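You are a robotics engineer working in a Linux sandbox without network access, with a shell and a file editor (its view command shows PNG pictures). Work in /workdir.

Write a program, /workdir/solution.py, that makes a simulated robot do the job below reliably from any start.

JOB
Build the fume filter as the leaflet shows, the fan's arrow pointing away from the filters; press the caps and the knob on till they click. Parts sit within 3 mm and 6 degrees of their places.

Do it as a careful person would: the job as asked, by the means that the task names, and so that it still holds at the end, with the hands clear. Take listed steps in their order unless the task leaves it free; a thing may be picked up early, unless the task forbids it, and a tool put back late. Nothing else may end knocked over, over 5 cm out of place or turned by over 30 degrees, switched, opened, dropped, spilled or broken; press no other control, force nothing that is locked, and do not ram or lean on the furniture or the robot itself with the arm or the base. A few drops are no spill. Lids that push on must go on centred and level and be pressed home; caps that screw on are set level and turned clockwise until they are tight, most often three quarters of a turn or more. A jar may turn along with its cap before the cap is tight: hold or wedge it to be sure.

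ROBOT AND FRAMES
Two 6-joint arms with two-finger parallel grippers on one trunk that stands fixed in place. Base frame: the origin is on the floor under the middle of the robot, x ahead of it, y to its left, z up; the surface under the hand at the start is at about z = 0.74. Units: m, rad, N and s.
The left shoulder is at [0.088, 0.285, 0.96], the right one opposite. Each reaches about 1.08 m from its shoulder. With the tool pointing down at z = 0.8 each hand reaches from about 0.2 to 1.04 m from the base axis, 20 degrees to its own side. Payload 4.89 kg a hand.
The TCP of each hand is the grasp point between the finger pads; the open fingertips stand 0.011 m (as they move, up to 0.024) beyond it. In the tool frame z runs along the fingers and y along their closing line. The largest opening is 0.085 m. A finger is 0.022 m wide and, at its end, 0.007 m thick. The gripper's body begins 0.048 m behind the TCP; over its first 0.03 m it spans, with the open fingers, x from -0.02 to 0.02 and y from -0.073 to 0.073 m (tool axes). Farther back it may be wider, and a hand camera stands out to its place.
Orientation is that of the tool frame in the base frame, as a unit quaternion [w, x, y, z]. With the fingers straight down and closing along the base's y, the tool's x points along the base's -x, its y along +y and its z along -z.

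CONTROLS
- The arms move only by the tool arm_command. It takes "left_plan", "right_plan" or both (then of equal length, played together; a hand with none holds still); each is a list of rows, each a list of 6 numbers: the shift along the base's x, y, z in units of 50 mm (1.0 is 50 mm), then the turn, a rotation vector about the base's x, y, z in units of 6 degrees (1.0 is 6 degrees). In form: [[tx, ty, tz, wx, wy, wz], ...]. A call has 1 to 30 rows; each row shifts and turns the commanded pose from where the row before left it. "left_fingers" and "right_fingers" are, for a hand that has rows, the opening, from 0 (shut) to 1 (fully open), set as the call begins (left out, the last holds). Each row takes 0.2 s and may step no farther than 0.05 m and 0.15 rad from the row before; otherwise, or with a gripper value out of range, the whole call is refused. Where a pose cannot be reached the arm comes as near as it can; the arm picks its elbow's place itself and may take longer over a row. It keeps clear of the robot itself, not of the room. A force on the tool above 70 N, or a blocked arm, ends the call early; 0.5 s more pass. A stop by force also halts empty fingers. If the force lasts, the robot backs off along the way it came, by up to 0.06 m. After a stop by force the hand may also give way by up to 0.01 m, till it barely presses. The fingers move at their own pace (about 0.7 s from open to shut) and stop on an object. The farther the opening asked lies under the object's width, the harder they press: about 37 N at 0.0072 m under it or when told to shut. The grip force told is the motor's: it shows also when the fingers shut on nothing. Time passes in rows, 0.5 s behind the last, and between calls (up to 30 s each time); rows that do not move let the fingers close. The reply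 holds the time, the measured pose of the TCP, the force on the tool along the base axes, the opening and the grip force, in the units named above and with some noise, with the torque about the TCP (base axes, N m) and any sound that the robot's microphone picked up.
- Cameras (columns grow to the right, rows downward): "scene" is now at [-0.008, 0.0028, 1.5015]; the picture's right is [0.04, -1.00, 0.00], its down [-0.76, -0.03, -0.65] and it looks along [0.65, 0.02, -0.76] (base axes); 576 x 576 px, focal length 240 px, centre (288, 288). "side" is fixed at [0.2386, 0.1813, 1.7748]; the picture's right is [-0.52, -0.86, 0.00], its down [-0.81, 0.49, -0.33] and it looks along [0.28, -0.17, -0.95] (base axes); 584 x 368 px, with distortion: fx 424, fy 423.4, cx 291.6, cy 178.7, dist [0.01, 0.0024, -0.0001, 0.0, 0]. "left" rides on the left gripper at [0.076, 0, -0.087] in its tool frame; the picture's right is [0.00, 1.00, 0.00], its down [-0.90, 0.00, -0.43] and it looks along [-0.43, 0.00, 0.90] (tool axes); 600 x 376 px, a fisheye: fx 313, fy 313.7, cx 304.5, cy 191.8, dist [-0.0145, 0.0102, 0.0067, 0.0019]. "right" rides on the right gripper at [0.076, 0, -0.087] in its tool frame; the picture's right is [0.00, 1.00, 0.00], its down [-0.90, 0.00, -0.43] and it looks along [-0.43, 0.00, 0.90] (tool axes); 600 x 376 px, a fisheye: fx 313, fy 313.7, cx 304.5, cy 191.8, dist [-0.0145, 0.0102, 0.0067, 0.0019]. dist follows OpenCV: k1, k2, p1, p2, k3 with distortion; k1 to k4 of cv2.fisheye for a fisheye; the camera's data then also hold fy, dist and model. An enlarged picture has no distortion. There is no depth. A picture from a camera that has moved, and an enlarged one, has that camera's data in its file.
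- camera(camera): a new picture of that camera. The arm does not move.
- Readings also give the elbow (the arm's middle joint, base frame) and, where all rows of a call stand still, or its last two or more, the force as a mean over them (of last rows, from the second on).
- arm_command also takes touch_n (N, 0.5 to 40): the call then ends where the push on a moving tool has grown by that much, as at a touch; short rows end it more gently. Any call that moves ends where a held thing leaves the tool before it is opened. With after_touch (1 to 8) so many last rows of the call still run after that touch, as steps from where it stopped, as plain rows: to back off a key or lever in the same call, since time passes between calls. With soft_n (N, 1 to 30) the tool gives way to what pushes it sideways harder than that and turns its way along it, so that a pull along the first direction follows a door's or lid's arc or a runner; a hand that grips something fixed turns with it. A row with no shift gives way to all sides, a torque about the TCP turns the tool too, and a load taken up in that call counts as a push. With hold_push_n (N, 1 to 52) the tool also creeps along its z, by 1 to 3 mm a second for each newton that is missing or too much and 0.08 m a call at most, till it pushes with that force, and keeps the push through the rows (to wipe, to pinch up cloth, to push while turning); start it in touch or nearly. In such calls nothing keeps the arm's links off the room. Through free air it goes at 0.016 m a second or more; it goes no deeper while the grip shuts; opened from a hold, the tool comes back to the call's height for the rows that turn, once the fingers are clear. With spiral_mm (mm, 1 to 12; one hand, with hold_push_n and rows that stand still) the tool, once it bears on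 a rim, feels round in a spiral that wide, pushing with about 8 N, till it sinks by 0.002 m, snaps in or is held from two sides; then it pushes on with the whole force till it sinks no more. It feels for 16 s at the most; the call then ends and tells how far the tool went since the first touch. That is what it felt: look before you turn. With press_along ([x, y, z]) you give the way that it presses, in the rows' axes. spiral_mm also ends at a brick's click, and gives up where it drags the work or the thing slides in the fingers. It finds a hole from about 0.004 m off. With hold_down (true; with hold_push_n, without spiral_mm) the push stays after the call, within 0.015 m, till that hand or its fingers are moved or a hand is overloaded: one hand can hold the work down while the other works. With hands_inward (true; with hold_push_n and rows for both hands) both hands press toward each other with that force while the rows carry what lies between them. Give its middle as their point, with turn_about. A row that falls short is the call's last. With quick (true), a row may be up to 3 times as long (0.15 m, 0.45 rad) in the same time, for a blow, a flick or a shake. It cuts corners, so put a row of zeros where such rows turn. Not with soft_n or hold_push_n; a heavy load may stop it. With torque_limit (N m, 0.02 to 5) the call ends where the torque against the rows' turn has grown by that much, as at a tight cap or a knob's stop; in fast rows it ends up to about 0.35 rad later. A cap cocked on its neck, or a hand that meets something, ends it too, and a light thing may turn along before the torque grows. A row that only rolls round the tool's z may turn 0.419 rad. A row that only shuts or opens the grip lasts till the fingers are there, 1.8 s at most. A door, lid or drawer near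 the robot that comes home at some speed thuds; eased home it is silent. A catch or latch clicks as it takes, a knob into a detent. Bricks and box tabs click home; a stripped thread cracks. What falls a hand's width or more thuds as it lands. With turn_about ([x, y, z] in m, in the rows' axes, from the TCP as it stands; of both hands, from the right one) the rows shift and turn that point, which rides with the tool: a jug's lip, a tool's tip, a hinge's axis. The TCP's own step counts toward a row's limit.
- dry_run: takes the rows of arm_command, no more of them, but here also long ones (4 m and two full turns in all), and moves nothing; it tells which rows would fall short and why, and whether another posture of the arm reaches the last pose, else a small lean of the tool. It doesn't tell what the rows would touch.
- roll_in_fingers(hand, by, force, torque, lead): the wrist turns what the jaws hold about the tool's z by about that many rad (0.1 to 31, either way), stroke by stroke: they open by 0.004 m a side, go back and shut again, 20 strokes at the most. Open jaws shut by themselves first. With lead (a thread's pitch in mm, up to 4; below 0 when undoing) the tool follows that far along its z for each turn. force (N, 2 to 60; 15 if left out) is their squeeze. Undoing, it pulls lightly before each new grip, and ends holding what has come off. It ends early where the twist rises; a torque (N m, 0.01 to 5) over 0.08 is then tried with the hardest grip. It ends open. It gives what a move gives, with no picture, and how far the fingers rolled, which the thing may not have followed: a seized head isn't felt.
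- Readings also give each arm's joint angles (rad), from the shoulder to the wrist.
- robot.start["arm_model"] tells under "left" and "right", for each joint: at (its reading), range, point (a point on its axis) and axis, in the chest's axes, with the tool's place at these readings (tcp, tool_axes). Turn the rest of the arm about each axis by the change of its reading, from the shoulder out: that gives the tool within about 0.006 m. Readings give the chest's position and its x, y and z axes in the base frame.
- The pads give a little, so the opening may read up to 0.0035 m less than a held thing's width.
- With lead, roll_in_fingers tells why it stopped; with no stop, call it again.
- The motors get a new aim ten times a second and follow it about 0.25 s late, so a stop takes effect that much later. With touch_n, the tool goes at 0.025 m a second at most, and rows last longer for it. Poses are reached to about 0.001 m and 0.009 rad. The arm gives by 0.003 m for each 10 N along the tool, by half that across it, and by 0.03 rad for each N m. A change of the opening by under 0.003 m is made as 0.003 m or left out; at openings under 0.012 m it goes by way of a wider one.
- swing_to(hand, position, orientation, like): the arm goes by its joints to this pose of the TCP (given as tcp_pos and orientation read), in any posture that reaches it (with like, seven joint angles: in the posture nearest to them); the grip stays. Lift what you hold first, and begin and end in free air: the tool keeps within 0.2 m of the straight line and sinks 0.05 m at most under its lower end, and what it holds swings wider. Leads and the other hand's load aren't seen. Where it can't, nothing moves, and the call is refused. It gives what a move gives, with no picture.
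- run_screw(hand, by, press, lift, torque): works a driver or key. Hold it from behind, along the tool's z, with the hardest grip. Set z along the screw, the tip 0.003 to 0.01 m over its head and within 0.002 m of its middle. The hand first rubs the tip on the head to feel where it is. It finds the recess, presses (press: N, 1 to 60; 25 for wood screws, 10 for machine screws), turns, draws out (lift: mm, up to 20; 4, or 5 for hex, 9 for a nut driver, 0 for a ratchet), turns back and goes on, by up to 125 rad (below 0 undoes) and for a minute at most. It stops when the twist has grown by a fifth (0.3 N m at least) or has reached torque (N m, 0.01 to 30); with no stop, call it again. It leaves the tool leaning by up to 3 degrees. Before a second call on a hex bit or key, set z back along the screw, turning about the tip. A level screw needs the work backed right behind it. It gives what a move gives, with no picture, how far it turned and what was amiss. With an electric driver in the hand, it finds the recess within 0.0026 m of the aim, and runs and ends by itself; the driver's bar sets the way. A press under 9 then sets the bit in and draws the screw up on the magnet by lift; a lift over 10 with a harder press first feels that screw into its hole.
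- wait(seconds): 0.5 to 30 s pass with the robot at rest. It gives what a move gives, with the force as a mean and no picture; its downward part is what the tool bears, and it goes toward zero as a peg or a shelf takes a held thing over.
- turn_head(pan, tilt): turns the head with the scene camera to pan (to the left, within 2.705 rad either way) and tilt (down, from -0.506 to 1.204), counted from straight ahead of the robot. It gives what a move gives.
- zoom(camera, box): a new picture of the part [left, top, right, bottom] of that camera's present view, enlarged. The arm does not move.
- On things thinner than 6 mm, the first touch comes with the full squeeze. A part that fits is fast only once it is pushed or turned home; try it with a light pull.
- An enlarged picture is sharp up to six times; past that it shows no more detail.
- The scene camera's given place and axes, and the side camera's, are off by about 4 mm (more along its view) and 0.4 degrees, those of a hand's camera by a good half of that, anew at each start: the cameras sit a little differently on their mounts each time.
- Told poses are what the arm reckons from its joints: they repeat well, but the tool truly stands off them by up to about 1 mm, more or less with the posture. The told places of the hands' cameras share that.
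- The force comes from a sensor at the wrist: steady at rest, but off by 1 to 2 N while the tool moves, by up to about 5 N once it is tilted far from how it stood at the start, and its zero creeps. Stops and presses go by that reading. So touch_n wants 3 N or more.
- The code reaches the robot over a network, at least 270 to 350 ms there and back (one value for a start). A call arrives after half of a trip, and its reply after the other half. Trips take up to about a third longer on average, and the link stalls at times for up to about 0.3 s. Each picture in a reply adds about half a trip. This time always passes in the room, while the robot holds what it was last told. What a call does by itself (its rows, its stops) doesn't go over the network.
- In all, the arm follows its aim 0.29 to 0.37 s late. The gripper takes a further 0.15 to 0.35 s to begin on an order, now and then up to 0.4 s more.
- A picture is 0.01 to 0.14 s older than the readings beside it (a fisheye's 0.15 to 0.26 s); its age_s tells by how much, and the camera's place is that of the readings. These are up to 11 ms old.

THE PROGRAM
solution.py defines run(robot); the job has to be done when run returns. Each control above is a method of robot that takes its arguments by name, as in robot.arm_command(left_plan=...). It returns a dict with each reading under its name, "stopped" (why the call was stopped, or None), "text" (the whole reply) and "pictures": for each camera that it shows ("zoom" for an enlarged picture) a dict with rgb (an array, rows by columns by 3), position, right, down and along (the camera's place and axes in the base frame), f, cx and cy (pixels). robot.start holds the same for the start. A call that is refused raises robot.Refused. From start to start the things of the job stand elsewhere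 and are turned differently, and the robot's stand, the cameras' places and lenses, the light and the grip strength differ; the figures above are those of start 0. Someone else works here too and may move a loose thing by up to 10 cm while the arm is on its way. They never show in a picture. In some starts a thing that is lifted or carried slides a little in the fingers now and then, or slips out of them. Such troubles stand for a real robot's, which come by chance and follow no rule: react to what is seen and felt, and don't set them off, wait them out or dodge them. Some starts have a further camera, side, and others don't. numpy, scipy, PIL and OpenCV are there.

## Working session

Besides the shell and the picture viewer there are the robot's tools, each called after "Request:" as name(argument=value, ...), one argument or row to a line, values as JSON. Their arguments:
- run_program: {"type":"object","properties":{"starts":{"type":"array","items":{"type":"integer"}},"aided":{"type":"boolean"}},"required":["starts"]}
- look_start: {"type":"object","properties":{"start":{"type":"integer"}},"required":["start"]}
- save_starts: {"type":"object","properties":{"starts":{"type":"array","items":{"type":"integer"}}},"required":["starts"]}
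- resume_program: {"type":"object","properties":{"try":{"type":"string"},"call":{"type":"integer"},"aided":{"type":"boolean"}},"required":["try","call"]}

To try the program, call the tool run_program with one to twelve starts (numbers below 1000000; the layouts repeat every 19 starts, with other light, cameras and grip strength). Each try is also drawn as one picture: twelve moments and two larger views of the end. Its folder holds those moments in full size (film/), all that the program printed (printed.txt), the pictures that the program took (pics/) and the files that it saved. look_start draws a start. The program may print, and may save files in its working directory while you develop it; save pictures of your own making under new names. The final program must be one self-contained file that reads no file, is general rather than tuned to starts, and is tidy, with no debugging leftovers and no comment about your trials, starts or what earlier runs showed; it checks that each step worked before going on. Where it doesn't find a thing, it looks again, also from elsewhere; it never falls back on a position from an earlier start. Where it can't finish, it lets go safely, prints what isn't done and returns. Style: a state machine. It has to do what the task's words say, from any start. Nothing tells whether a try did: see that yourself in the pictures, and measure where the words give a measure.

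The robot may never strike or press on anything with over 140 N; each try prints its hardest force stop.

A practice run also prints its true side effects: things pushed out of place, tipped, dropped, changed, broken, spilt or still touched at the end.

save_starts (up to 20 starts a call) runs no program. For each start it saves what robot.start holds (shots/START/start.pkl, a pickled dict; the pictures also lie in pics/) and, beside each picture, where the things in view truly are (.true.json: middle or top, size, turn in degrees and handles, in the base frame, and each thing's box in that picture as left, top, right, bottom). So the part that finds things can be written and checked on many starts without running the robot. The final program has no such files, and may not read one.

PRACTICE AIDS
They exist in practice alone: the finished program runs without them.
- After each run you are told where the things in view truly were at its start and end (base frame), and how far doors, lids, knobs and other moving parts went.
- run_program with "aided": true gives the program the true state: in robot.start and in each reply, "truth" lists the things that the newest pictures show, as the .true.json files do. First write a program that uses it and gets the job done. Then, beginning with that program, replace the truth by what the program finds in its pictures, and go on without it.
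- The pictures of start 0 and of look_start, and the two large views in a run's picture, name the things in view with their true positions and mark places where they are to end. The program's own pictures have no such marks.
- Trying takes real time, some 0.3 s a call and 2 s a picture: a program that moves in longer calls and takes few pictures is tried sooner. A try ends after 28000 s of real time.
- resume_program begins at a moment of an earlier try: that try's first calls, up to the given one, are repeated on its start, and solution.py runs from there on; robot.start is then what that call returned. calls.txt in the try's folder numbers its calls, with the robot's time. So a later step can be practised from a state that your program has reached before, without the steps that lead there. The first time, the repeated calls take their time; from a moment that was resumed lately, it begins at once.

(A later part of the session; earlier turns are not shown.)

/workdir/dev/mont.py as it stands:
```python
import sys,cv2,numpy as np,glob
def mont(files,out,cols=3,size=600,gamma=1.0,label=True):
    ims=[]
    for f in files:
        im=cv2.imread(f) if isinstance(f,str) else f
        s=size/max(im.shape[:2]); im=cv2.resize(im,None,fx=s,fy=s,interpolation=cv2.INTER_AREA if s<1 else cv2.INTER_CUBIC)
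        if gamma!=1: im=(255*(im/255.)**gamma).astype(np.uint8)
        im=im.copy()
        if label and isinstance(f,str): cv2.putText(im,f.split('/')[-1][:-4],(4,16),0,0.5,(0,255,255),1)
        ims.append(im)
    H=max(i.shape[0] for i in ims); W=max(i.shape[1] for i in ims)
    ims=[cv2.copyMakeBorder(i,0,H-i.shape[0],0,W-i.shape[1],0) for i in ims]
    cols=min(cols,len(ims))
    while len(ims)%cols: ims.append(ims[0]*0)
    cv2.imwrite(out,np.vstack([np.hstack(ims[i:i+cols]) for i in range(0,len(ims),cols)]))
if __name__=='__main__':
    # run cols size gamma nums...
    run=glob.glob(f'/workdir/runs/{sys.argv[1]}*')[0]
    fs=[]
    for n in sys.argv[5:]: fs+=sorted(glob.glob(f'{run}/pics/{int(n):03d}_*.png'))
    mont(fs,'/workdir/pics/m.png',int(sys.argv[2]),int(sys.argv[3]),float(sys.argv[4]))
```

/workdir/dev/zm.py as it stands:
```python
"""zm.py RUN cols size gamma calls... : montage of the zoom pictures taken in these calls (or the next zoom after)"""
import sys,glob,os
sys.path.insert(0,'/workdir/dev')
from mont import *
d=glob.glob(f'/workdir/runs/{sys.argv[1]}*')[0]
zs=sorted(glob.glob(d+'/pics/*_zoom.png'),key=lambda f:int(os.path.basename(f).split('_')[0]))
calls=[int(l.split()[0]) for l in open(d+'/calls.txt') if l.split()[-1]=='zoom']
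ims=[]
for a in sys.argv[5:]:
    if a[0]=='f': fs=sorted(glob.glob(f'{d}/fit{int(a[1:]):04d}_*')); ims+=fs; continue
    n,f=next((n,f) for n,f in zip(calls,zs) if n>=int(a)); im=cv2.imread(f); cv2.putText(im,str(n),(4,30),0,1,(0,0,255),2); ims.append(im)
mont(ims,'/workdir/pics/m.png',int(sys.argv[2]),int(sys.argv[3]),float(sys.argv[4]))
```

```bash
cd /workdir && cat dev/src/90_debug.py dev/lab.py dev/build.py; ls runs
```

```text
# ======== development hooks (not part of the final program)
import pickle, time, traceback, os
np.set_printoptions(precision=2, suppress=True, linewidth=200, sign=' ')
STOPLEN = 400
_LOG = open('log.txt', 'w')
_S = dict(t=0, n=0, pics=0, job=None, state='')
def log(*a):
    print(*a, file=_LOG, flush=True)
def _show(T):
    return np.r_[T[:3, 3] * 1000, np.degrees(turn_of(T[:3, :3]))]
def _d(A, B):
    d = difference(A, B); return np.r_[d[:3] * 1000, np.degrees(d[3:])]
class _Robot:
    def __init__(s, r): s.r = r; s.start = r.start; s.Refused = r.Refused
    def __getattr__(s, k):
        def call(**kw):
            _S['n'] += 1
            rep = getattr(s.r, k)(**kw)
            _S['t'] = rep.get('t', _S['t'])
            if k == 'zoom': _S['pics'] += 1
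            if k == 'arm_command':
                h = 'left' if 'left_plan' in kw else 'right'
                extra = ' '.join(f'{a[-7:]}={np.round(b, 2)}' for a, b in kw.items() if 'plan' not in a)
                notes = [l for l in rep['text'].split('\n') if not l.startswith(('t:', 'left_', 'right_', 'chest', 'head', 'left joints allow', 'right joints allow', 'stopped', 'hardest press', 'stops so far'))]
                hp = [l for l in rep['text'].split('\n') if l.startswith('hardest press')]
                if hp and hp != _S.get('hp'): _S['hp'] = hp; notes += hp
                log(f"    #{_S['n']} {_S['t']:.0f}s {h[0]} {len(kw[h + '_plan'])}r", extra or '', np.array(rep[h + '_tcp_pos']) * 1000, 'F', np.array(rep[h + '_ft_force']),
                    'o', round(rep[h + '_opening'] * 1000, 1), str(rep['stopped'] or '').replace('the force on the tool changed by as much as was asked', 'TOUCH').replace('the commanded pose now lies on', '')[:STOPLEN], ' '.join(notes)[:300])
            return rep
        return call
_fit = fit
def fit(shape, start, pictures, spread, others=(), axes=np.eye(3)):
    T, q = _fit(shape, start, pictures, spread, others, axes)
    if _S['state'] not in ('get_ready', 'search', 'find_base'):
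        d = _d(T, start); log(f"    fit#{_S['n']} {shape.name} s={spread[0]} q={q:.2f}", np.r_[d[:3] @ axes, d[3:] @ axes])
        if DRAW and (spread[:2] not in ((4, 0.35), (1, 1)) or q > 0.8):
            pic = pictures[-1]; im = (255 * (pic.rgb[..., ::-1] / 255) ** .7).astype(np.uint8).copy()
            pts, al = outline(shape, T, pic, others)[:2]
            for p, r in zip(pic.project(pts - al * .6), pic.project(pts + al * .6)):
                cv2.line(im, tuple((p * 16).astype(int).tolist()), tuple((r * 16).astype(int).tolist()), (255, 0, 255), 1, cv2.LINE_AA, 4)
            cv2.imwrite(f"fit{_S['n']:04d}_{shape.name.split()[-1]}{spread[0]}.jpg", im, [cv2.IMWRITE_JPEG_QUALITY, 85])
    return T, q
_settle = Arm.settle
def settle(self, goal, point, *a, **k):
    n = _S['n']; _settle(self, goal, point, *a, **k)
    log('    settled', _S['n'] - n, (apply(self.pose, point) - apply(goal, point)) * 1000, _d(self.pose, goal)[3:])
Arm.settle = settle
_stock = Job.take_stock
def take_stock(self, pictures, centre, reach, *a):
    before = list(self.loose); _stock(self, pictures, centre, reach, *a)
    log('   stock', (centre * 1000).round(), 'new:', ' | '.join(f'{p.shape.name} {p.merit:.2f} {_show(p.pose).round().astype(int).tolist()}' for p in self.loose if p not in before),
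        'gone:', [p.shape.name for p in before if p not in self.loose])
Job.take_stock = take_stock
_sight = sight
def sight(shape, start, pictures, spread, others):
    T, m = _sight(shape, start, pictures, spread, others)
    if _S['state'] == 'approach': log(f'    merit={m:.2f}')
    return T, m
_SHAPES = dict(BASE=BASE, POST=POST, LID=LID, SCREEN=SCREEN, PLEATED=PLEATED, CARBON=CARBON, FAN=FAN, GRILLE=GRILLE, WINDOW=WINDOW, CAP=CAP, KNOB=KNOB)
def _snapshot(job):
    nm = {v: k for k, v in _SHAPES.items()}
    return dict(base=job.base, leaflet=job.leaflet, loose=[(nm[p.shape], p.pose, p.merit, p.clutter) for p in job.loose], built=[(nm[s], T) for s, T in job.built],
                steps=[(nm[s], T) for s, T in job.steps], arms=[(a.correction, a.middle, a.lens, a.mount, a.shoulder) for a in job.arms], n=_S['n'])
_enter = Job.enter
def enter(self, state):
    _S['state'] = name = state.__name__
    if name == 'choose' and self.steps:
        snap = _snapshot(self)
        if _S.get('lens'): snap['arms'] = [(a, b, None, d, e) for a, b, c, d, e in snap['arms']]
        _S['lens'] = 1
        pickle.dump(snap, open(f"snap{_S['n']:04d}.pkl", 'wb'))
        if len(self.built) >= STOP_AFTER: return None
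    extra = ''
    if name == 'approach':
        m = self.move; extra = f"{m.arm.name} cost {m.cost:.1f} final {m.final} tilt {np.degrees(np.arccos(-(m.start @ m.grasp.tool)[2, 2] * .9999999)):.0f} at {_show(m.start).round()}"
    if name in ('release', 'insert', 'recover') or name == 'carry' and self.misses: extra = f'height {self.height() * 1000:.1f}'
    if name == 'recover': extra += f' at {_show(self.arm.pose @ self.held).round()}'
    log(f"{name} [{len(self.built)} {self.shape.name if self.steps else ''}] #{_S['n']} {_S['t']:.0f}s cpu {time.process_time():.0f}", extra)
    return _enter(self, state)
Job.enter = enter
_run = run
def run(robot):
    if RESUME:
        import base64, zlib
        snap = pickle.loads(zlib.decompress(base64.b64decode(RESUME)))
        robot.start['pictures'] = {n: dict(a[2], rgb=np.zeros((376, 600, 3))) for n, a in zip(('left', 'right'), snap['arms'])}
        robot.start['arm_model'] = {n: dict(point=[a[4] - robot.start['chest position']]) for n, a in zip(('left', 'right'), snap['arms'])}
        _S['n'] = snap['n']
        def find_base(job):
            job.base, job.leaflet = snap['base'], snap['leaflet']
            job.loose = [Part(_SHAPES[s], T, m, c) for s, T, m, c in snap['loose']]; job.ready = True
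            job.built, job.steps = ([(_SHAPES[s], T) for s, T in snap[k]] for k in ('built', 'steps'))
            for arm, a in zip(job.arms, snap['arms']):
                arm.correction, arm.middle, arm.mount, arm.keep_out = a[0], a[1], a[3], job.leaflet
            return job.choose
        Job.find_base = find_base
    try:
        _run(_Robot(robot))
    except Exception:
        log(traceback.format_exc()); print(traceback.format_exc()[-600:])
    print(f"end t={_S['t']:.0f} calls={_S['n']} pics={_S['pics']} cpu={time.process_time():.0f}")
"""dev helpers: load sources, data, draw overlays"""
import glob,pickle,json,sys,os
for f in sorted(glob.glob('/workdir/dev/src/[0-7]*.py')): exec(compile(open(f).read(),f,'exec'),globals())
sys.path.insert(0,'/workdir/dev')
from mont import mont
np.set_printoptions(precision=2,suppress=True,linewidth=160)
class Cam:
    def __init__(s): s.correction=np.eye(4)
def load8(path):
    d=pickle.load(open(path,'rb')); cams={n:Cam() for n in('left','right',None)}
    for p in d['pics']:
        p['pic']=Picture(p['data'],cams[p['hand']],placed(p['tool'],gripper_boxes(p['opening'])) if p['hand'] else [])
    d['cams']=cams
    return d
def draw(pic,items,gamma=0.7,up=1):
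    im=(255*(pic.rgb[...,::-1]/255)**gamma).astype(np.uint8).copy()
    if up!=1: im=cv2.resize(im,None,fx=up,fy=up,interpolation=cv2.INTER_CUBIC)
    for it in items:
        shape,T=it[:2]; others=it[2] if len(it)>2 else ()
        pts,al,out,sh,_=outline(shape,T,pic,others)
        if not len(pts): continue
        a=(pic.project(pts-al*0.6)+.5)*up-.5; b=(pic.project(pts+al*0.6)+.5)*up-.5
        for p,q in zip(a,b): cv2.line(im,tuple((p*16).astype(int).tolist()),tuple((q*16).astype(int).tolist()),(255,0,255),1,cv2.LINE_AA,4)
    return im
def show(T): return np.r_[T[:3,3]*1000,np.degrees(turn_of(T[:3,:3]))]
def dimfit(builder,D,free,groups,widths,spread,cam_sig=(1e-9,1e-9),others=(),verbose=True):
    """groups: list of dict(T,pics,cam); joint fit of dims, poses, camera corrections"""
    n=len(free)
    for g in groups: g.setdefault('T0',g['T'].copy())
    for width in np.array(widths)*MM:
        S=builder(D); dE=[]
        for k in free:
            for eps in(1e-3,-1e-3):
                E2=builder({**D,k:D[k]+eps}).edges
                if E2.shape==S.edges.shape: dE.append((E2-S.edges)/eps); break
            else: dE.append(S.edges*0)
        dE=np.array(dE).reshape(n,*S.edges.shape)
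        N=n+12*len(groups); H=np.zeros((N,N)); b=np.zeros(N); H[:n,:n]+=np.eye(n)/2.0**2; res=[]
        for gi,g in enumerate(groups):
            sl=np.r_[np.arange(n),n+12*gi+np.arange(12)]
            st=np.diag(1/np.square(list(g.get('spread',spread))+[cam_sig[0]]*3+[cam_sig[1]]*3))
            T=g['T']; c=g['cam'].correction
            gone=np.r_[T[:3,3]-g['T0'][:3,3],turn_of(T[:3,:3]@g['T0'][:3,:3].T),c[:3,3],turn_of(c[:3,:3])]*np.r_[np.ones(6),np.ones(6)*(cam_sig[0]>1e-8)]
            H[np.ix_(sl[n:],sl[n:])]+=st; b[sl[n:]]-=st@gone
            for pic in g['pics']:
                J,offs,ws,sc=probe(S,T,pic,g.get('others',others),np.diag([width]*3+[0]*3))
                if not len(J): continue
                _,_,out,_,keep=outline(S,T,pic,g.get('others',others))
                Jd=np.stack([((dE[i][keep,:3]@T[:3,:3].T+dE[i][keep,12:13]*out)*J[:,:3]).sum(1) for i in range(n)],1) if n else np.zeros((len(J),0))
                J=np.c_[Jd,J]
                ag=ws/(1+(offs/np.hypot(1.2,width*sc)[:,None])**2)**2; bi=ag.argmax(1); r_=np.arange(len(J))
                off,w=offs[r_,bi],ag[r_,bi]/np.hypot(.8,.3*MM*sc)**2
                H[np.ix_(sl,sl)]+=J.T@(J*w[:,None]); b[sl]+=J.T@(w*off); res.append(np.c_[off,w])
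        x=np.linalg.solve(H,b)
        for i,k in enumerate(free): D[k]+=x[i]
        for gi,g in enumerate(groups):
            s=x[n+12*gi:n+12*gi+12]; g['T']=nudged(g['T'],s[:6]); g['cam'].correction=g['cam'].correction@pose(s[6:9],turn(s[9:]))
    sd=np.sqrt(np.diag(np.linalg.inv(H)))[:n]; res=np.vstack(res)
    if verbose: print(' '.join(f'{k}={D[k]:.2f}({s:.2f})' for k,s in zip(free,sd)),'| median px',np.median(np.abs(res[:,0])).round(2))
def run_pics(run,nums=None):
    """Pictures of a run's zooms (hand cameras), with the corrections of its first snapshot"""
    d=glob.glob(f'/workdir/runs/{run}*')[0]; snap=pickle.load(open(sorted(glob.glob(d+'/snap*.pkl'))[0],'rb'))
    zs=sorted(glob.glob(d+'/pics/*_zoom.json'),key=lambda f:int(os.path.basename(f).split('_')[0]))
    calls=[int(l.split()[0]) for l in open(d+'/calls.txt') if l.split()[-1]=='zoom']
    hand,o,state={}, {}, ('l',85)
    import re
    lines={int(m.group(1)):(m.group(2),float(m.group(3))) for m in (re.match(r'\s+#(\d+) \d+s ([lr]) .* o ([\d.]+)',l) for l in open(d+'/log.txt')) if m}
    out={}
    for n,f in zip(calls,zs):
        if nums is not None and n not in nums: continue
        data=json.load(open(f)); data['rgb']=cv2.imread(f[:-4]+'png')[...,::-1]
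        if len(data['rgb'])!=600: continue
        h,op=lines[max(k for k in lines if k<n)]; a=snap['arms'][h=='r']; cam=Cam(); cam.correction=a[0]
        out[n]=Picture(data,cam,placed(camera_pose(data)@inverse(a[3]),gripper_boxes(op/1000)))
    return out,snap
SH=dict(BASE=BASE, POST=POST, LID=LID, SCREEN=SCREEN, PLEATED=PLEATED, CARBON=CARBON, FAN=FAN, GRILLE=GRILLE, WINDOW=WINDOW, CAP=CAP, KNOB=KNOB)
class FakeRobot:
    class Refused(Exception): pass
    def __init__(s): s.start=pickle.load(open('/workdir/shots/0/start.pkl','rb'))
def job_at(run,n):
    """a Job as it was at the last snapshot at or before call n"""
    d=glob.glob(f'/workdir/runs/{run}*')[0]; f=[f for f in sorted(glob.glob(d+'/snap*.pkl')) if int(f[-8:-4])<=n][-1]
    snap=pickle.load(open(f,'rb')); job=Job(FakeRobot())
    job.base,job.leaflet=snap['base'],snap['leaflet']; job.loose=[Part(SH[s],T,m,c) for s,T,m,c in snap['loose']]; job.ready=True
    job.built,job.steps=([(SH[s],T) for s,T in snap[k]] for k in('built','steps'))
    for arm,a in zip(job.arms,snap['arms']):
        arm.correction,arm.middle,arm.mount,arm.keep_out,arm.shoulder=a[0],a[1],a[3],job.leaflet,a[4]; arm.pose=arm.aloft(arm.rest)
    return job
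"""build.py [final] [stop=N] [draw=0] [resume=RUNDIR:CALL]"""
import sys,glob,pickle,zlib,base64
o=dict(a.split('=') if '=' in a else (a,1) for a in sys.argv[1:])
s=''.join(open(f).read() for f in sorted(glob.glob('/workdir/dev/src/[0-7]*.py')))
if 'final' not in o:
    res=''
    if 'resume' in o:
        d,n=o['resume'].split(':'); d=glob.glob(f'/workdir/runs/{d}*')[0]
        snap=pickle.load(open(f'{d}/snap{int(n):04d}.pkl','rb')); first=pickle.load(open(sorted(glob.glob(d+'/snap*.pkl'))[0],'rb'))
        snap['arms']=[(a[0],a[1],{k:v for k,v in f[2].items() if k!='rgb'},a[3],a[4]) for a,f in zip(snap['arms'],first['arms'])]
        res=base64.b64encode(zlib.compress(pickle.dumps(snap))).decode()
    s+=f"\nSTOP_AFTER, DRAW, RESUME = {o.get('stop',99)}, {o.get('draw',1)}, {res!r}\n"+open('/workdir/dev/src/90_debug.py').read()
compile(s,'solution.py','exec'); open('/workdir/solution.py','w').write(s); print(len(s.splitlines()),'lines')
002_start0
003_start0
004_start0
005_start0
006_start0
007_start0
008_start0
008_start1
008_start6
009_start0
010_start19
010_start21
010_start22
010_start24
010_start26
010_start27
010_start29
010_start30
010_start31
010_start35
010_start36
010_start37
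011_start0
012_start0
012_start41
012_start42
012_start47
013_start41
013_start42
013_start47
```

```bash
cd /workdir && python3 dev/build.py
```

```text
1761 lines
```

Request:
run_program(
  starts=[60,63,75,64,74,62,67,73],
)

```text
start 60: the program ran to its end; ended at 499 s after 140 calls; force stops 0; side effects: none; picture: runs/014_start60/film.png
truly, at the start (base frame, m): filter base middle [0.806, 0.039, 0.794], turned -82.0 degrees; slotted post middle [0.786, -0.168, 0.79], turned -95.0 degrees; slotted post middle [0.79, -0.228, 0.79], turned -88.0 degrees; slotted post middle [0.794, -0.288, 0.79], turned -81.0 degrees; slotted post middle [0.798, -0.348, 0.79], turned -74.0 degrees; side window middle [0.85, -0.254, 0.789], turned 4.0 degrees; end grille middle [0.71, 0.225, 0.789], turned -90.0 degrees; side window middle [0.9, -0.251, 0.789], turned 4.0 degrees; end grille middle [0.845, 0.42, 0.789], turned -90.0 degrees; dust screen middle [0.71, 0.285, 0.789], turned -90.0 degrees; pleated filter middle [0.845, 0.34, 0.789], turned -90.0 degrees; carbon cassette middle [0.71, 0.425, 0.789], turned -90.0 degrees; carbon cassette middle [0.845, 0.255, 0.789], turned -90.0 degrees; filter fan middle [0.71, 0.355, 0.789], turned 90.0 degrees; filter lid middle [0.683, -0.265, 0.763], turned -86.0 degrees; rod cap middle [0.767, 0.316, 0.756], turned -25.0 degrees
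truly, at the end (base frame, m): filter base middle [0.806, 0.039, 0.794], turned -82.0 degrees; slotted post middle [0.786, -0.168, 0.79], turned -95.0 degrees; slotted post middle [0.79, -0.228, 0.79], turned -88.0 degrees; slotted post middle [0.794, -0.288, 0.79], turned -81.0 degrees; slotted post middle [0.798, -0.348, 0.79], turned -74.0 degrees; side window middle [0.85, -0.254, 0.789], turned 4.0 degrees; end grille middle [0.71, 0.225, 0.789], turned -90.0 degrees; side window middle [0.9, -0.251, 0.789], turned 4.0 degrees; end grille middle [0.845, 0.42, 0.789], turned -90.0 degrees; dust screen middle [0.71, 0.285, 0.789], turned -90.0 degrees; pleated filter middle [0.845, 0.34, 0.789], turned -90.0 degrees; carbon cassette middle [0.71, 0.425, 0.789], turned -90.0 degrees; carbon cassette middle [0.845, 0.255, 0.789], turned -90.0 degrees; filter fan middle [0.71, 0.355, 0.789], turned 90.0 degrees; filter lid middle [0.683, -0.265, 0.763], turned -86.0 degrees; rod cap middle [0.767, 0.316, 0.756], turned -25.0 degrees
Stopped: no headway with the post.
Not done: post, post, post, post, dust screen, pleated filter, carbon cassette, carbon cassette, fan, end grille, end grille, side window, side window, lid, cap, cap, cap, cap, knob
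end t=499 calls=140 pics=65 cpu=161

start 63: the program ran to its end; ended at 1402 s after 575 calls; force stops 0; side effects: none; picture: runs/014_start63/film.png
truly, at the start (base frame, m): filter base middle [0.824, -0.132, 0.794], turned -94.0 degrees; slotted post middle [0.784, -0.339, 0.79], turned -96.0 degrees; slotted post middle [0.787, -0.399, 0.79], turned -89.0 degrees; slotted post middle [0.79, -0.459, 0.79], turned -82.0 degrees; slotted post middle [0.793, -0.519, 0.79], turned -75.0 degrees; side window middle [0.846, -0.426, 0.789], turned 3.0 degrees; end grille middle [0.724, 0.081, 0.789], turned -89.0 degrees; side window middle [0.896, -0.424, 0.789], turned 3.0 degrees; end grille middle [0.855, 0.278, 0.789], turned -89.0 degrees; dust screen middle [0.723, 0.141, 0.789], turned -89.0 degrees; pleated filter middle [0.857, 0.198, 0.789], turned -89.0 degrees; carbon cassette middle [0.72, 0.281, 0.789], turned -89.0 degrees; carbon cassette middle [0.858, 0.113, 0.789], turned -89.0 degrees; filter fan middle [0.722, 0.211, 0.789], turned 91.0 degrees; filter lid middle [0.678, -0.435, 0.763], turned -87.0 degrees; rod cap middle [0.89, 0.308, 0.756], turned -158.0 degrees
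truly, at the end (base frame, m): filter base middle [0.825, -0.132, 0.794], turned -94.0 degrees; slotted post middle [0.904, -0.038, 0.793], turned -94.0 degrees; slotted post middle [0.889, -0.238, 0.793], turned -95.0 degrees; slotted post middle [0.804, -0.03, 0.793], turned -95.0 degrees; slotted post middle [0.789, -0.23, 0.793], turned -96.0 degrees; side window middle [0.897, -0.138, 0.792], turned 175.0 degrees; end grille middle [0.84, -0.234, 0.792], turned -95.0 degrees; side window middle [0.796, -0.131, 0.792], turned 176.0 degrees; end grille middle [0.853, -0.034, 0.792], turned -94.0 degrees; dust screen middle [0.852, -0.062, 0.792], turned -94.0 degrees; pleated filter middle [0.849, -0.095, 0.792], turned -94.0 degrees; carbon cassette middle [0.847, -0.129, 0.792], turned -94.0 degrees; carbon cassette middle [0.844, -0.161, 0.792], turned -94.0 degrees; filter fan middle [0.842, -0.197, 0.792], turned -94.0 degrees; filter lid middle [0.847, -0.133, 0.848], turned 85.0 degrees; rod cap middle [0.904, -0.038, 0.847], turned -176.0 degrees
The fume filter is built.
end t=1402 calls=575 pics=137 cpu=104

start 75: the program ran to its end; ended at 1331 s after 555 calls; force stops 0; side effects: none; picture: runs/014_start75/film.png
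truly, at the start (base frame, m): filter base middle [0.791, 0.099, 0.794], turned -88.0 degrees; slotted post middle [0.81, -0.13, 0.79], turned -106.0 degrees; slotted post middle [0.803, -0.189, 0.79], turned -99.0 degrees; slotted post middle [0.796, -0.249, 0.79], turned -92.0 degrees; slotted post middle [0.788, -0.308, 0.79], turned -85.0 degrees; side window middle [0.857, -0.226, 0.789], turned -7.0 degrees; end grille middle [0.71, 0.275, 0.789], turned -90.0 degrees; side window middle [0.906, -0.232, 0.789], turned -7.0 degrees; end grille middle [0.845, 0.47, 0.789], turned -90.0 degrees; dust screen middle [0.71, 0.335, 0.789], turned -90.0 degrees; pleated filter middle [0.812, 0.418, 0.789], turned -62.0 degrees; carbon cassette middle [0.71, 0.475, 0.789], turned -90.0 degrees; carbon cassette middle [0.845, 0.305, 0.789], turned -90.0 degrees; filter fan middle [0.71, 0.405, 0.789], turned 90.0 degrees; filter lid middle [0.667, -0.265, 0.763], turned -112.0 degrees; rod cap middle [0.612, 0.505, 0.756], turned 12.0 degrees
truly, at the end (base frame, m): filter base middle [0.791, 0.098, 0.794], turned -88.0 degrees; slotted post middle [0.86, 0.201, 0.793], turned -88.0 degrees; slotted post middle [0.76, 0.198, 0.793], turned -89.0 degrees; slotted post middle [0.866, 0.001, 0.793], turned -88.0 degrees; slotted post middle [0.766, -0.002, 0.793], turned -88.0 degrees; side window middle [0.863, 0.1, 0.792], turned -178.0 degrees; end grille middle [0.816, -0.001, 0.792], turned -88.0 degrees; side window middle [0.763, 0.097, 0.792], turned 2.0 degrees; end grille middle [0.81, 0.199, 0.792], turned -88.0 degrees; dust screen middle [0.811, 0.171, 0.792], turned -88.0 degrees; pleated filter middle [0.812, 0.138, 0.792], turned -88.0 degrees;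 carbon cassette middle [0.814, 0.072, 0.792], turned -88.0 degrees; carbon cassette middle [0.812, 0.104, 0.792], turned -88.0 degrees; filter fan middle [0.815, 0.035, 0.792], turned -88.0 degrees; filter lid middle [0.813, 0.099, 0.848], turned -88.0 degrees; rod cap middle [0.76, 0.198, 0.847], turned 56.0 degrees
The fume filter is built.
end t=1331 calls=555 pics=135 cpu=99

start 64: the program ran to its end; ended at 943 s after 286 calls; force stops 0; side effects: none; picture: runs/014_start64/film.png
truly, at the start (base frame, m): filter base middle [0.812, -0.023, 0.794], turned -88.0 degrees; slotted post middle [0.809, -0.225, 0.79], turned -104.0 degrees; slotted post middle [0.804, -0.285, 0.79], turned -97.0 degrees; slotted post middle [0.8, -0.345, 0.79], turned -90.0 degrees; slotted post middle [0.795, -0.404, 0.79], turned -83.0 degrees; side window middle [0.86, -0.319, 0.789], turned -5.0 degrees; end grille middle [0.703, 0.181, 0.789], turned -93.0 degrees; side window middle [0.91, -0.324, 0.789], turned -5.0 degrees; end grille middle [0.847, 0.369, 0.789], turned -93.0 degrees; dust screen middle [0.706, 0.24, 0.789], turned -93.0 degrees; pleated filter middle [0.97, 0.349, 0.751], turned 85.0 degrees; carbon cassette middle [0.713, 0.38, 0.789], turned -93.0 degrees; carbon cassette middle [0.839, 0.204, 0.789], turned -93.0 degrees; filter fan middle [0.709, 0.31, 0.789], turned 87.0 degrees; filter lid middle [0.692, -0.306, 0.763], turned -95.0 degrees; rod cap middle [0.712, 0.346, 0.756], turned 102.0 degrees
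truly, at the end (base frame, m): filter base middle [0.812, -0.022, 0.794], turned -88.0 degrees; slotted post middle [0.78, 0.077, 0.793], turned -88.0 degrees; slotted post middle [0.88, 0.081, 0.793], turned -87.0 degrees; slotted post middle [0.888, -0.12, 0.793], turned -88.0 degrees; slotted post middle [0.788, -0.123, 0.793], turned -88.0 degrees; side window middle [0.86, -0.319, 0.789], turned -5.0 degrees; end grille middle [0.703, 0.18, 0.789], turned -93.0 degrees; side window middle [0.91, -0.324, 0.789], turned -5.0 degrees; end grille middle [0.847, 0.369, 0.789], turned -93.0 degrees; dust screen middle [0.831, 0.05, 0.792], turned -88.0 degrees; pleated filter middle [0.97, 0.349, 0.751], turned 85.0 degrees; carbon cassette middle [0.713, 0.38, 0.789], turned -93.0 degrees; carbon cassette middle [0.839, 0.204, 0.789], turned -93.0 degrees; filter fan middle [0.709, 0.31, 0.789], turned 87.0 degrees; filter lid middle [0.692, -0.306, 0.763], turned -95.0 degrees; rod cap middle [0.712, 0.346, 0.756], turned 102.0 degrees
Stopped: no headway with the pleated filter.
Not done: pleated filter, carbon cassette, carbon cassette, fan, end grille, end grille, side window, side window, lid, cap, cap, cap, cap, knob
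end t=943 calls=286 pics=95 cpu=247

start 74: the program ran to its end; ended at 1417 s after 576 calls; force stops 0; side effects: none; picture: runs/014_start74/film.png
truly, at the start (base frame, m): filter base middle [0.729, 0.047, 0.794], turned -21.0 degrees; slotted post middle [0.745, -0.161, 0.79], turned -100.0 degrees; slotted post middle [0.744, -0.221, 0.79], turned -93.0 degrees; slotted post middle [0.742, -0.281, 0.79], turned -86.0 degrees; slotted post middle [0.741, -0.341, 0.79], turned -79.0 degrees; side window middle [0.801, -0.252, 0.789], turned -1.0 degrees; end grille middle [0.66, 0.225, 0.789], turned -90.0 degrees; side window middle [0.851, -0.254, 0.789], turned -1.0 degrees; end grille middle [0.795, 0.42, 0.789], turned -90.0 degrees; dust screen middle [0.66, 0.285, 0.789], turned -90.0 degrees; pleated filter middle [0.922, 0.447, 0.751], turned -54.0 degrees; carbon cassette middle [0.66, 0.425, 0.789], turned -90.0 degrees; carbon cassette middle [0.795, 0.255, 0.789], turned -90.0 degrees; filter fan middle [0.66, 0.355, 0.789], turned 90.0 degrees; filter lid middle [0.619, -0.321, 0.763], turned -108.0 degrees; rod cap middle [0.57, 0.43, 0.756], turned -90.0 degrees
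truly, at the end (base frame, m): filter base middle [0.729, 0.047, 0.794], turned -21.0 degrees; slotted post middle [0.848, 0.077, 0.793], turned -112.0 degrees; slotted post middle [0.662, 0.15, 0.793], turned -20.0 degrees; slotted post middle [0.812, -0.016, 0.793], turned -112.0 degrees; slotted post middle [0.626, 0.057, 0.793], turned -23.0 degrees; side window middle [0.754, 0.114, 0.792], turned -111.0 degrees; end grille middle [0.831, 0.031, 0.792], turned -21.0 degrees; side window middle [0.719, 0.02, 0.792], turned -111.0 degrees; end grille middle [0.644, 0.102, 0.792], turned -21.0 degrees; dust screen middle [0.671, 0.093, 0.792], turned -21.0 degrees; pleated filter middle [0.7, 0.081, 0.792], turned -21.0 degrees; carbon cassette middle [0.763, 0.057, 0.792], turned -21.0 degrees; carbon cassette middle [0.733, 0.068, 0.792], turned 159.0 degrees; filter fan middle [0.797, 0.044, 0.792], turned -22.0 degrees; filter lid middle [0.737, 0.067, 0.848], turned 159.0 degrees; rod cap middle [0.848, 0.077, 0.847], turned -127.0 degrees
The fume filter is built.
end t=1417 calls=576 pics=141 cpu=144

start 62: the program ran to its end; ended at 1610 s after 633 calls; force stops 0; side effects: none; picture: runs/014_start62/film.png
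truly, at the start (base frame, m): filter base middle [0.753, -0.003, 0.794], turned -171.0 degrees; slotted post middle [0.747, -0.228, 0.79], turned -98.0 degrees; slotted post middle [0.747, -0.288, 0.79], turned -91.0 degrees; slotted post middle [0.748, -0.348, 0.79], turned -84.0 degrees; slotted post middle [0.748, -0.408, 0.79], turned -77.0 degrees; side window middle [0.805, -0.317, 0.789], turned 1.0 degrees; end grille middle [0.66, 0.175, 0.789], turned -90.0 degrees; side window middle [0.855, -0.317, 0.789], turned 1.0 degrees; end grille middle [0.795, 0.37, 0.789], turned -90.0 degrees; dust screen middle [0.66, 0.235, 0.789], turned -90.0 degrees; pleated filter middle [0.874, 0.305, 0.788], turned 71.0 degrees; carbon cassette middle [0.66, 0.375, 0.789], turned -90.0 degrees; carbon cassette middle [0.795, 0.205, 0.789], turned -90.0 degrees; filter fan middle [0.66, 0.305, 0.789], turned 90.0 degrees; filter lid middle [0.638, -0.375, 0.763], turned -90.0 degrees; rod cap middle [0.728, 0.378, 0.756], turned 51.0 degrees
truly, at the end (base frame, m): filter base middle [0.753, -0.003, 0.794], turned -171.0 degrees; slotted post middle [0.666, -0.09, 0.793], turned -81.0 degrees; slotted post middle [0.864, -0.058, 0.793], turned -81.0 degrees; slotted post middle [0.847, 0.041, 0.793], turned -80.0 degrees; slotted post middle [0.65, 0.009, 0.793], turned -81.0 degrees; side window middle [0.765, -0.074, 0.792], turned 99.0 degrees; end grille middle [0.658, -0.041, 0.792], turned -171.0 degrees; side window middle [0.749, 0.025, 0.792], turned 99.0 degrees; end grille middle [0.856, -0.009, 0.792], turned -171.0 degrees; dust screen middle [0.827, -0.013, 0.792], turned -171.0 degrees; pleated filter middle [0.796, -0.018, 0.792], turned 9.0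 degrees; carbon cassette middle [0.73, -0.029, 0.792], turned -171.0 degrees; carbon cassette middle [0.761, -0.023, 0.792], turned -171.0 degrees; filter fan middle [0.694, -0.035, 0.792], turned -171.0 degrees; filter lid middle [0.757, -0.024, 0.848], turned 9.0 degrees; rod cap middle [0.666, -0.09, 0.847], turned 0.0 degrees
Stopped: no headway with the cap.
Not done: cap, knob
end t=1610 calls=633 pics=144 cpu=144

start 67: the program ran to its end; ended at 1334 s after 581 calls; force stops 0; side effects: none; picture: runs/014_start67/film.png
truly, at the start (base frame, m): filter base middle [0.683, 0.046, 0.794], turned -89.0 degrees; slotted post middle [0.691, -0.188, 0.79], turned -98.0 degrees; slotted post middle [0.692, -0.248, 0.79], turned -91.0 degrees; slotted post middle [0.693, -0.308, 0.79], turned -84.0 degrees; slotted post middle [0.695, -0.368, 0.79], turned -77.0 degrees; side window middle [0.751, -0.277, 0.789], turned 1.0 degrees; end grille middle [0.61, 0.225, 0.789], turned -90.0 degrees; side window middle [0.801, -0.275, 0.789], turned 1.0 degrees; end grille middle [0.745, 0.42, 0.789], turned -90.0 degrees; dust screen middle [0.61, 0.285, 0.789], turned -90.0 degrees; pleated filter middle [0.835, 0.368, 0.786], turned -109.0 degrees; carbon cassette middle [0.61, 0.425, 0.789], turned -90.0 degrees; carbon cassette middle [0.745, 0.255, 0.789], turned -90.0 degrees; filter fan middle [0.61, 0.355, 0.789], turned 90.0 degrees; filter lid middle [0.583, -0.28, 0.763], turned -89.0 degrees; rod cap middle [0.54, 0.367, 0.756], turned -171.0 degrees
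truly, at the end (base frame, m): filter base middle [0.683, 0.046, 0.794], turned -89.0 degrees; slotted post middle [0.656, -0.054, 0.793], turned -89.0 degrees; slotted post middle [0.756, -0.053, 0.793], turned -89.0 degrees; slotted post middle [0.753, 0.147, 0.793], turned -89.0 degrees; slotted post middle [0.654, 0.146, 0.793], turned -89.0 degrees; side window middle [0.655, 0.046, 0.792], turned -179.0 degrees; end grille middle [0.707, -0.054, 0.792], turned -89.0 degrees; side window middle [0.755, 0.047, 0.792], turned -179.0 degrees; end grille middle [0.703, 0.147, 0.792], turned -90.0 degrees; dust screen middle [0.704, 0.118, 0.792], turned -89.0 degrees; pleated filter middle [0.704, 0.086, 0.792], turned -89.0 degrees; carbon cassette middle [0.705, 0.019, 0.792], turned -89.0 degrees; carbon cassette middle [0.705, 0.051, 0.792], turned -89.0 degrees; filter fan middle [0.706, -0.018, 0.792], turned -90.0 degrees; filter lid middle [0.705, 0.047, 0.848], turned 91.0 degrees; rod cap middle [0.756, -0.053, 0.847], turned 143.0 degrees
The fume filter is built.
end t=1333 calls=581 pics=143 cpu=111

start 73: the program ran to its end; ended at 1516 s after 621 calls; force stops 1, the hardest at 81 N; side effects: ff base is still touched; ff knob is still touched; picture: runs/014_start73/film.png
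truly, at the start (base frame, m): filter base middle [0.7, 0.014, 0.794], turned 7.0 degrees; slotted post middle [0.687, -0.173, 0.79], turned -92.0 degrees; slotted post middle [0.694, -0.233, 0.79], turned -85.0 degrees; slotted post middle [0.701, -0.292, 0.79], turned -78.0 degrees; slotted post middle [0.708, -0.352, 0.79], turned -71.0 degrees; side window middle [0.755, -0.256, 0.789], turned 7.0 degrees; end grille middle [0.61, 0.225, 0.789], turned -90.0 degrees; side window middle [0.805, -0.25, 0.789], turned 7.0 degrees; end grille middle [0.745, 0.42, 0.789], turned -90.0 degrees; dust screen middle [0.61, 0.285, 0.789], turned -90.0 degrees; pleated filter middle [0.826, 0.36, 0.788], turned 59.0 degrees; carbon cassette middle [0.61, 0.425, 0.789], turned -90.0 degrees; carbon cassette middle [0.745, 0.255, 0.789], turned -90.0 degrees; filter fan middle [0.61, 0.355, 0.789], turned 90.0 degrees; filter lid middle [0.588, -0.275, 0.763], turned -83.0 degrees; rod cap middle [0.531, 0.346, 0.756], turned -134.0 degrees
truly, at the end (base frame, m): filter base middle [0.711, -0.033, 0.833], turned 5.0 degrees; slotted post middle [0.81, -0.02, 0.76], turned -85.0 degrees; slotted post middle [0.811, -0.026, 0.86], turned -130.0 degrees; slotted post middle [0.612, -0.045, 0.86], turned -38.0 degrees; slotted post middle [0.611, -0.039, 0.76], turned -82.0 degrees; side window middle [0.711, -0.036, 0.86], turned 96.0 degrees; end grille middle [0.811, -0.023, 0.809], turned -175.0 degrees; side window middle [0.711, -0.03, 0.76], turned 95.0 degrees; end grille middle [0.611, -0.042, 0.809], turned -174.0 degrees; dust screen middle [0.639, -0.039, 0.809], turned -174.0 degrees; pleated filter middle [0.671, -0.036, 0.809], turned 5.0 degrees; carbon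 cassette middle [0.738, -0.03, 0.809], turned -175.0 degrees; carbon cassette middle [0.706, -0.033, 0.809], turned -175.0 degrees; filter fan middle [0.775, -0.026, 0.809], turned 5.0 degrees; filter lid middle [0.706, 0.023, 0.813], turned 5.0 degrees; rod cap middle [0.606, 0.009, 0.864], turned -175.0 degrees
Stopped: the base can't be seen.
Stopped: row 6 steps farther than a row can; nothing moved.
Not done: knob
end t=1516 calls=621 pics=152 cpu=147
```

```bash
cd /workdir; for s in 60 64 62 73; do echo "=== $s"; python3 dev/sum.py 014_start$s | cut -c1-260 | head -30; done
```

```text
=== 60
014_start60 0 built #139 486s cpu161
   0 post #0: SEARCH#37 SEARCH#43 SEARCH#49 SEARCH#55 SEARCH#61 SEARCH#67 SEARCH#74 SEARCH#81 SEARCH#88 SEARCH#95 SEARCH#101 SEARCH#107 SEARCH#113 SEARCH#119 SEARCH#126 SEARCH#132 SEARCH#139
=== 64
014_start64 5 built #285 925s cpu247
   5 filter #181: SEARCH#181 SEARCH#187 SEARCH#193 SEARCH#200 SEARCH#207 SEARCH#213 SEARCH#219 SEARCH#226 SEARCH#233 SEARCH#239 SEARCH#245 SEARCH#252 SEARCH#259 SEARCH#265 SEARCH#271 SEARCH#278 SEARCH#285
=== 62
014_start62 17 built #633 1610s cpu144
   6 cassette #202: l0 a.94 slid(0.49>0.91 x1 z7 r-1) h-0.3 c.96
   10 grille #308: l0 a.90 slid(0.77>0.90 x1 z6 r-1) h0.4 c.99
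   15 cap #455: l0 a.91 RECOVER#463height 34.5 at [738. 251. 882. -0. -0. -1.] SEARCH#464 l0 a.86 snap h-1.6 c.77
   16 cap #493: l0 a.84 l0 a.79 snap h-2.5 c.72
   17 cap #528: l0 a.84 l10 a.89 l10 a.88 r0 a.84 r10 a.86 r20 a.95 r20 a.90 l28 a.93 l28 a.88 l0 a.83 l10 a.89 l10 a.89 r0 a.84 r10 a.87 r20 a.95 r20 a.89 l28
=== 73
014_start73 18 built #616 1504s cpu147
   14 cap #413: l0 a.82 snap h-5.1 c.64
   17 cap #497: l45> a.89 l0> a.72 l45> a.87 slid(0.64>0.85 x-4 z3 r-3) l0 a.84 snap h-3.0 c.72
   18 knob #565: l10 a.91 snap h-3.9 c.55 SEARCH#590 r10 a.85 FIND_BASE#607 pop
```

View /workdir/runs/014_start73/film.png

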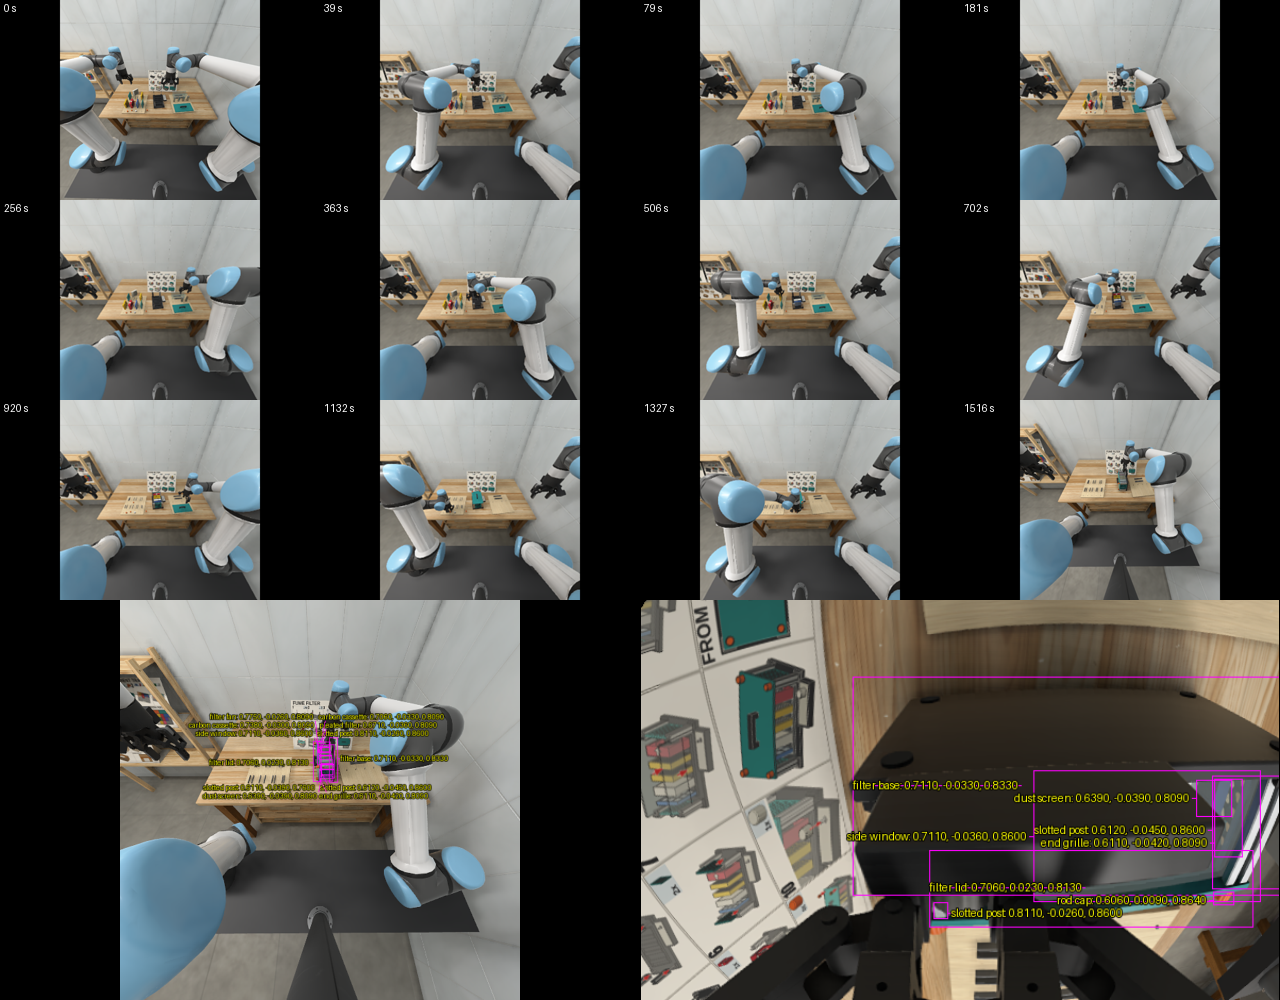

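```bash
cd /workdir && grep -a stock runs/014_start60/log.txt | head -4 | cut -c1-900; python3 dev/zm.py 014_start60 3 420 1 24 26 28 34 36 39 2>&1 | tail -2; grep -n zoom runs/014_start60/calls.txt | head -24 | tr '\n' ' '
```

```text
   stock [ 827.   43.  740.] new: fan 0.77 [710, 358, 789, 0, 0, 90] | carbon cassette 0.72 [845, 258, 789, 0, 0, 90] | carbon cassette 0.71 [710, 428, 789, 0, 0, 90] | dust screen 0.82 [710, 288, 789, 0, 0, 90] | lid 0.86 [682, -265, 763, 0, 0, 94] | end grille 0.77 [710, 227, 790, 0, 0, 90] | end grille 0.75 [845, 423, 790, 0, 0, 90] | post 0.73 [793, -287, 790, 0, 0, 9] | post 0.72 [789, -228, 790, 0, 0, 2] | post 0.72 [785, -168, 790, 0, 0, -5] | post 0.68 [797, -347, 790, 0, 0, 16] | pleated filter 0.70 [845, 343, 789, 0, 0, 90] | side window 0.75 [850, -254, 790, 0, 0, 4] | side window 0.66 [900, -250, 790, 0, 0, 4] | cap 0.67 [834, 453, 756, 0, 0, 0] | cap 0.65 [655, 175, 747, 0, 0, 0] | cap 0.60 [768, 319, 756, 0, 0, 0] | cap 0.57 [723, 317, 756, 0, 0, 0] | knob 0.56 [607, 308, 758, 0, 0, 0] gone: []
   stock [ 793. -287.  790.] new:  gone: []
   stock [ 789. -228.  790.] new:  gone: []
   stock [ 785. -168.  790.] new:  gone: []
4:4 9.1 s zoom 6:6 20.3 s zoom 8:8 26.1 s zoom 10:10 30.0 s zoom 12:12 33.5 s zoom 14:14 39.2 s zoom 16:16 43.9 s zoom 18:18 47.8 s zoom 20:20 54.0 s zoom 23:23 63.8 s zoom 25:25 69.6 s zoom 27:27 73.5 s zoom 29:29 77.0 s zoom 31:31 82.7 s zoom 33:33 91.0 s zoom 35:35 94.9 s zoom 37:37 100.8 s zoom 39:39 136.3 s zoom 41:41 140.2 s zoom 43:43 145.6 s zoom 45:45 158.1 s zoom 47:47 162.2 s zoom 49:49 167.8 s zoom 51:51 179.6 s zoom 
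```

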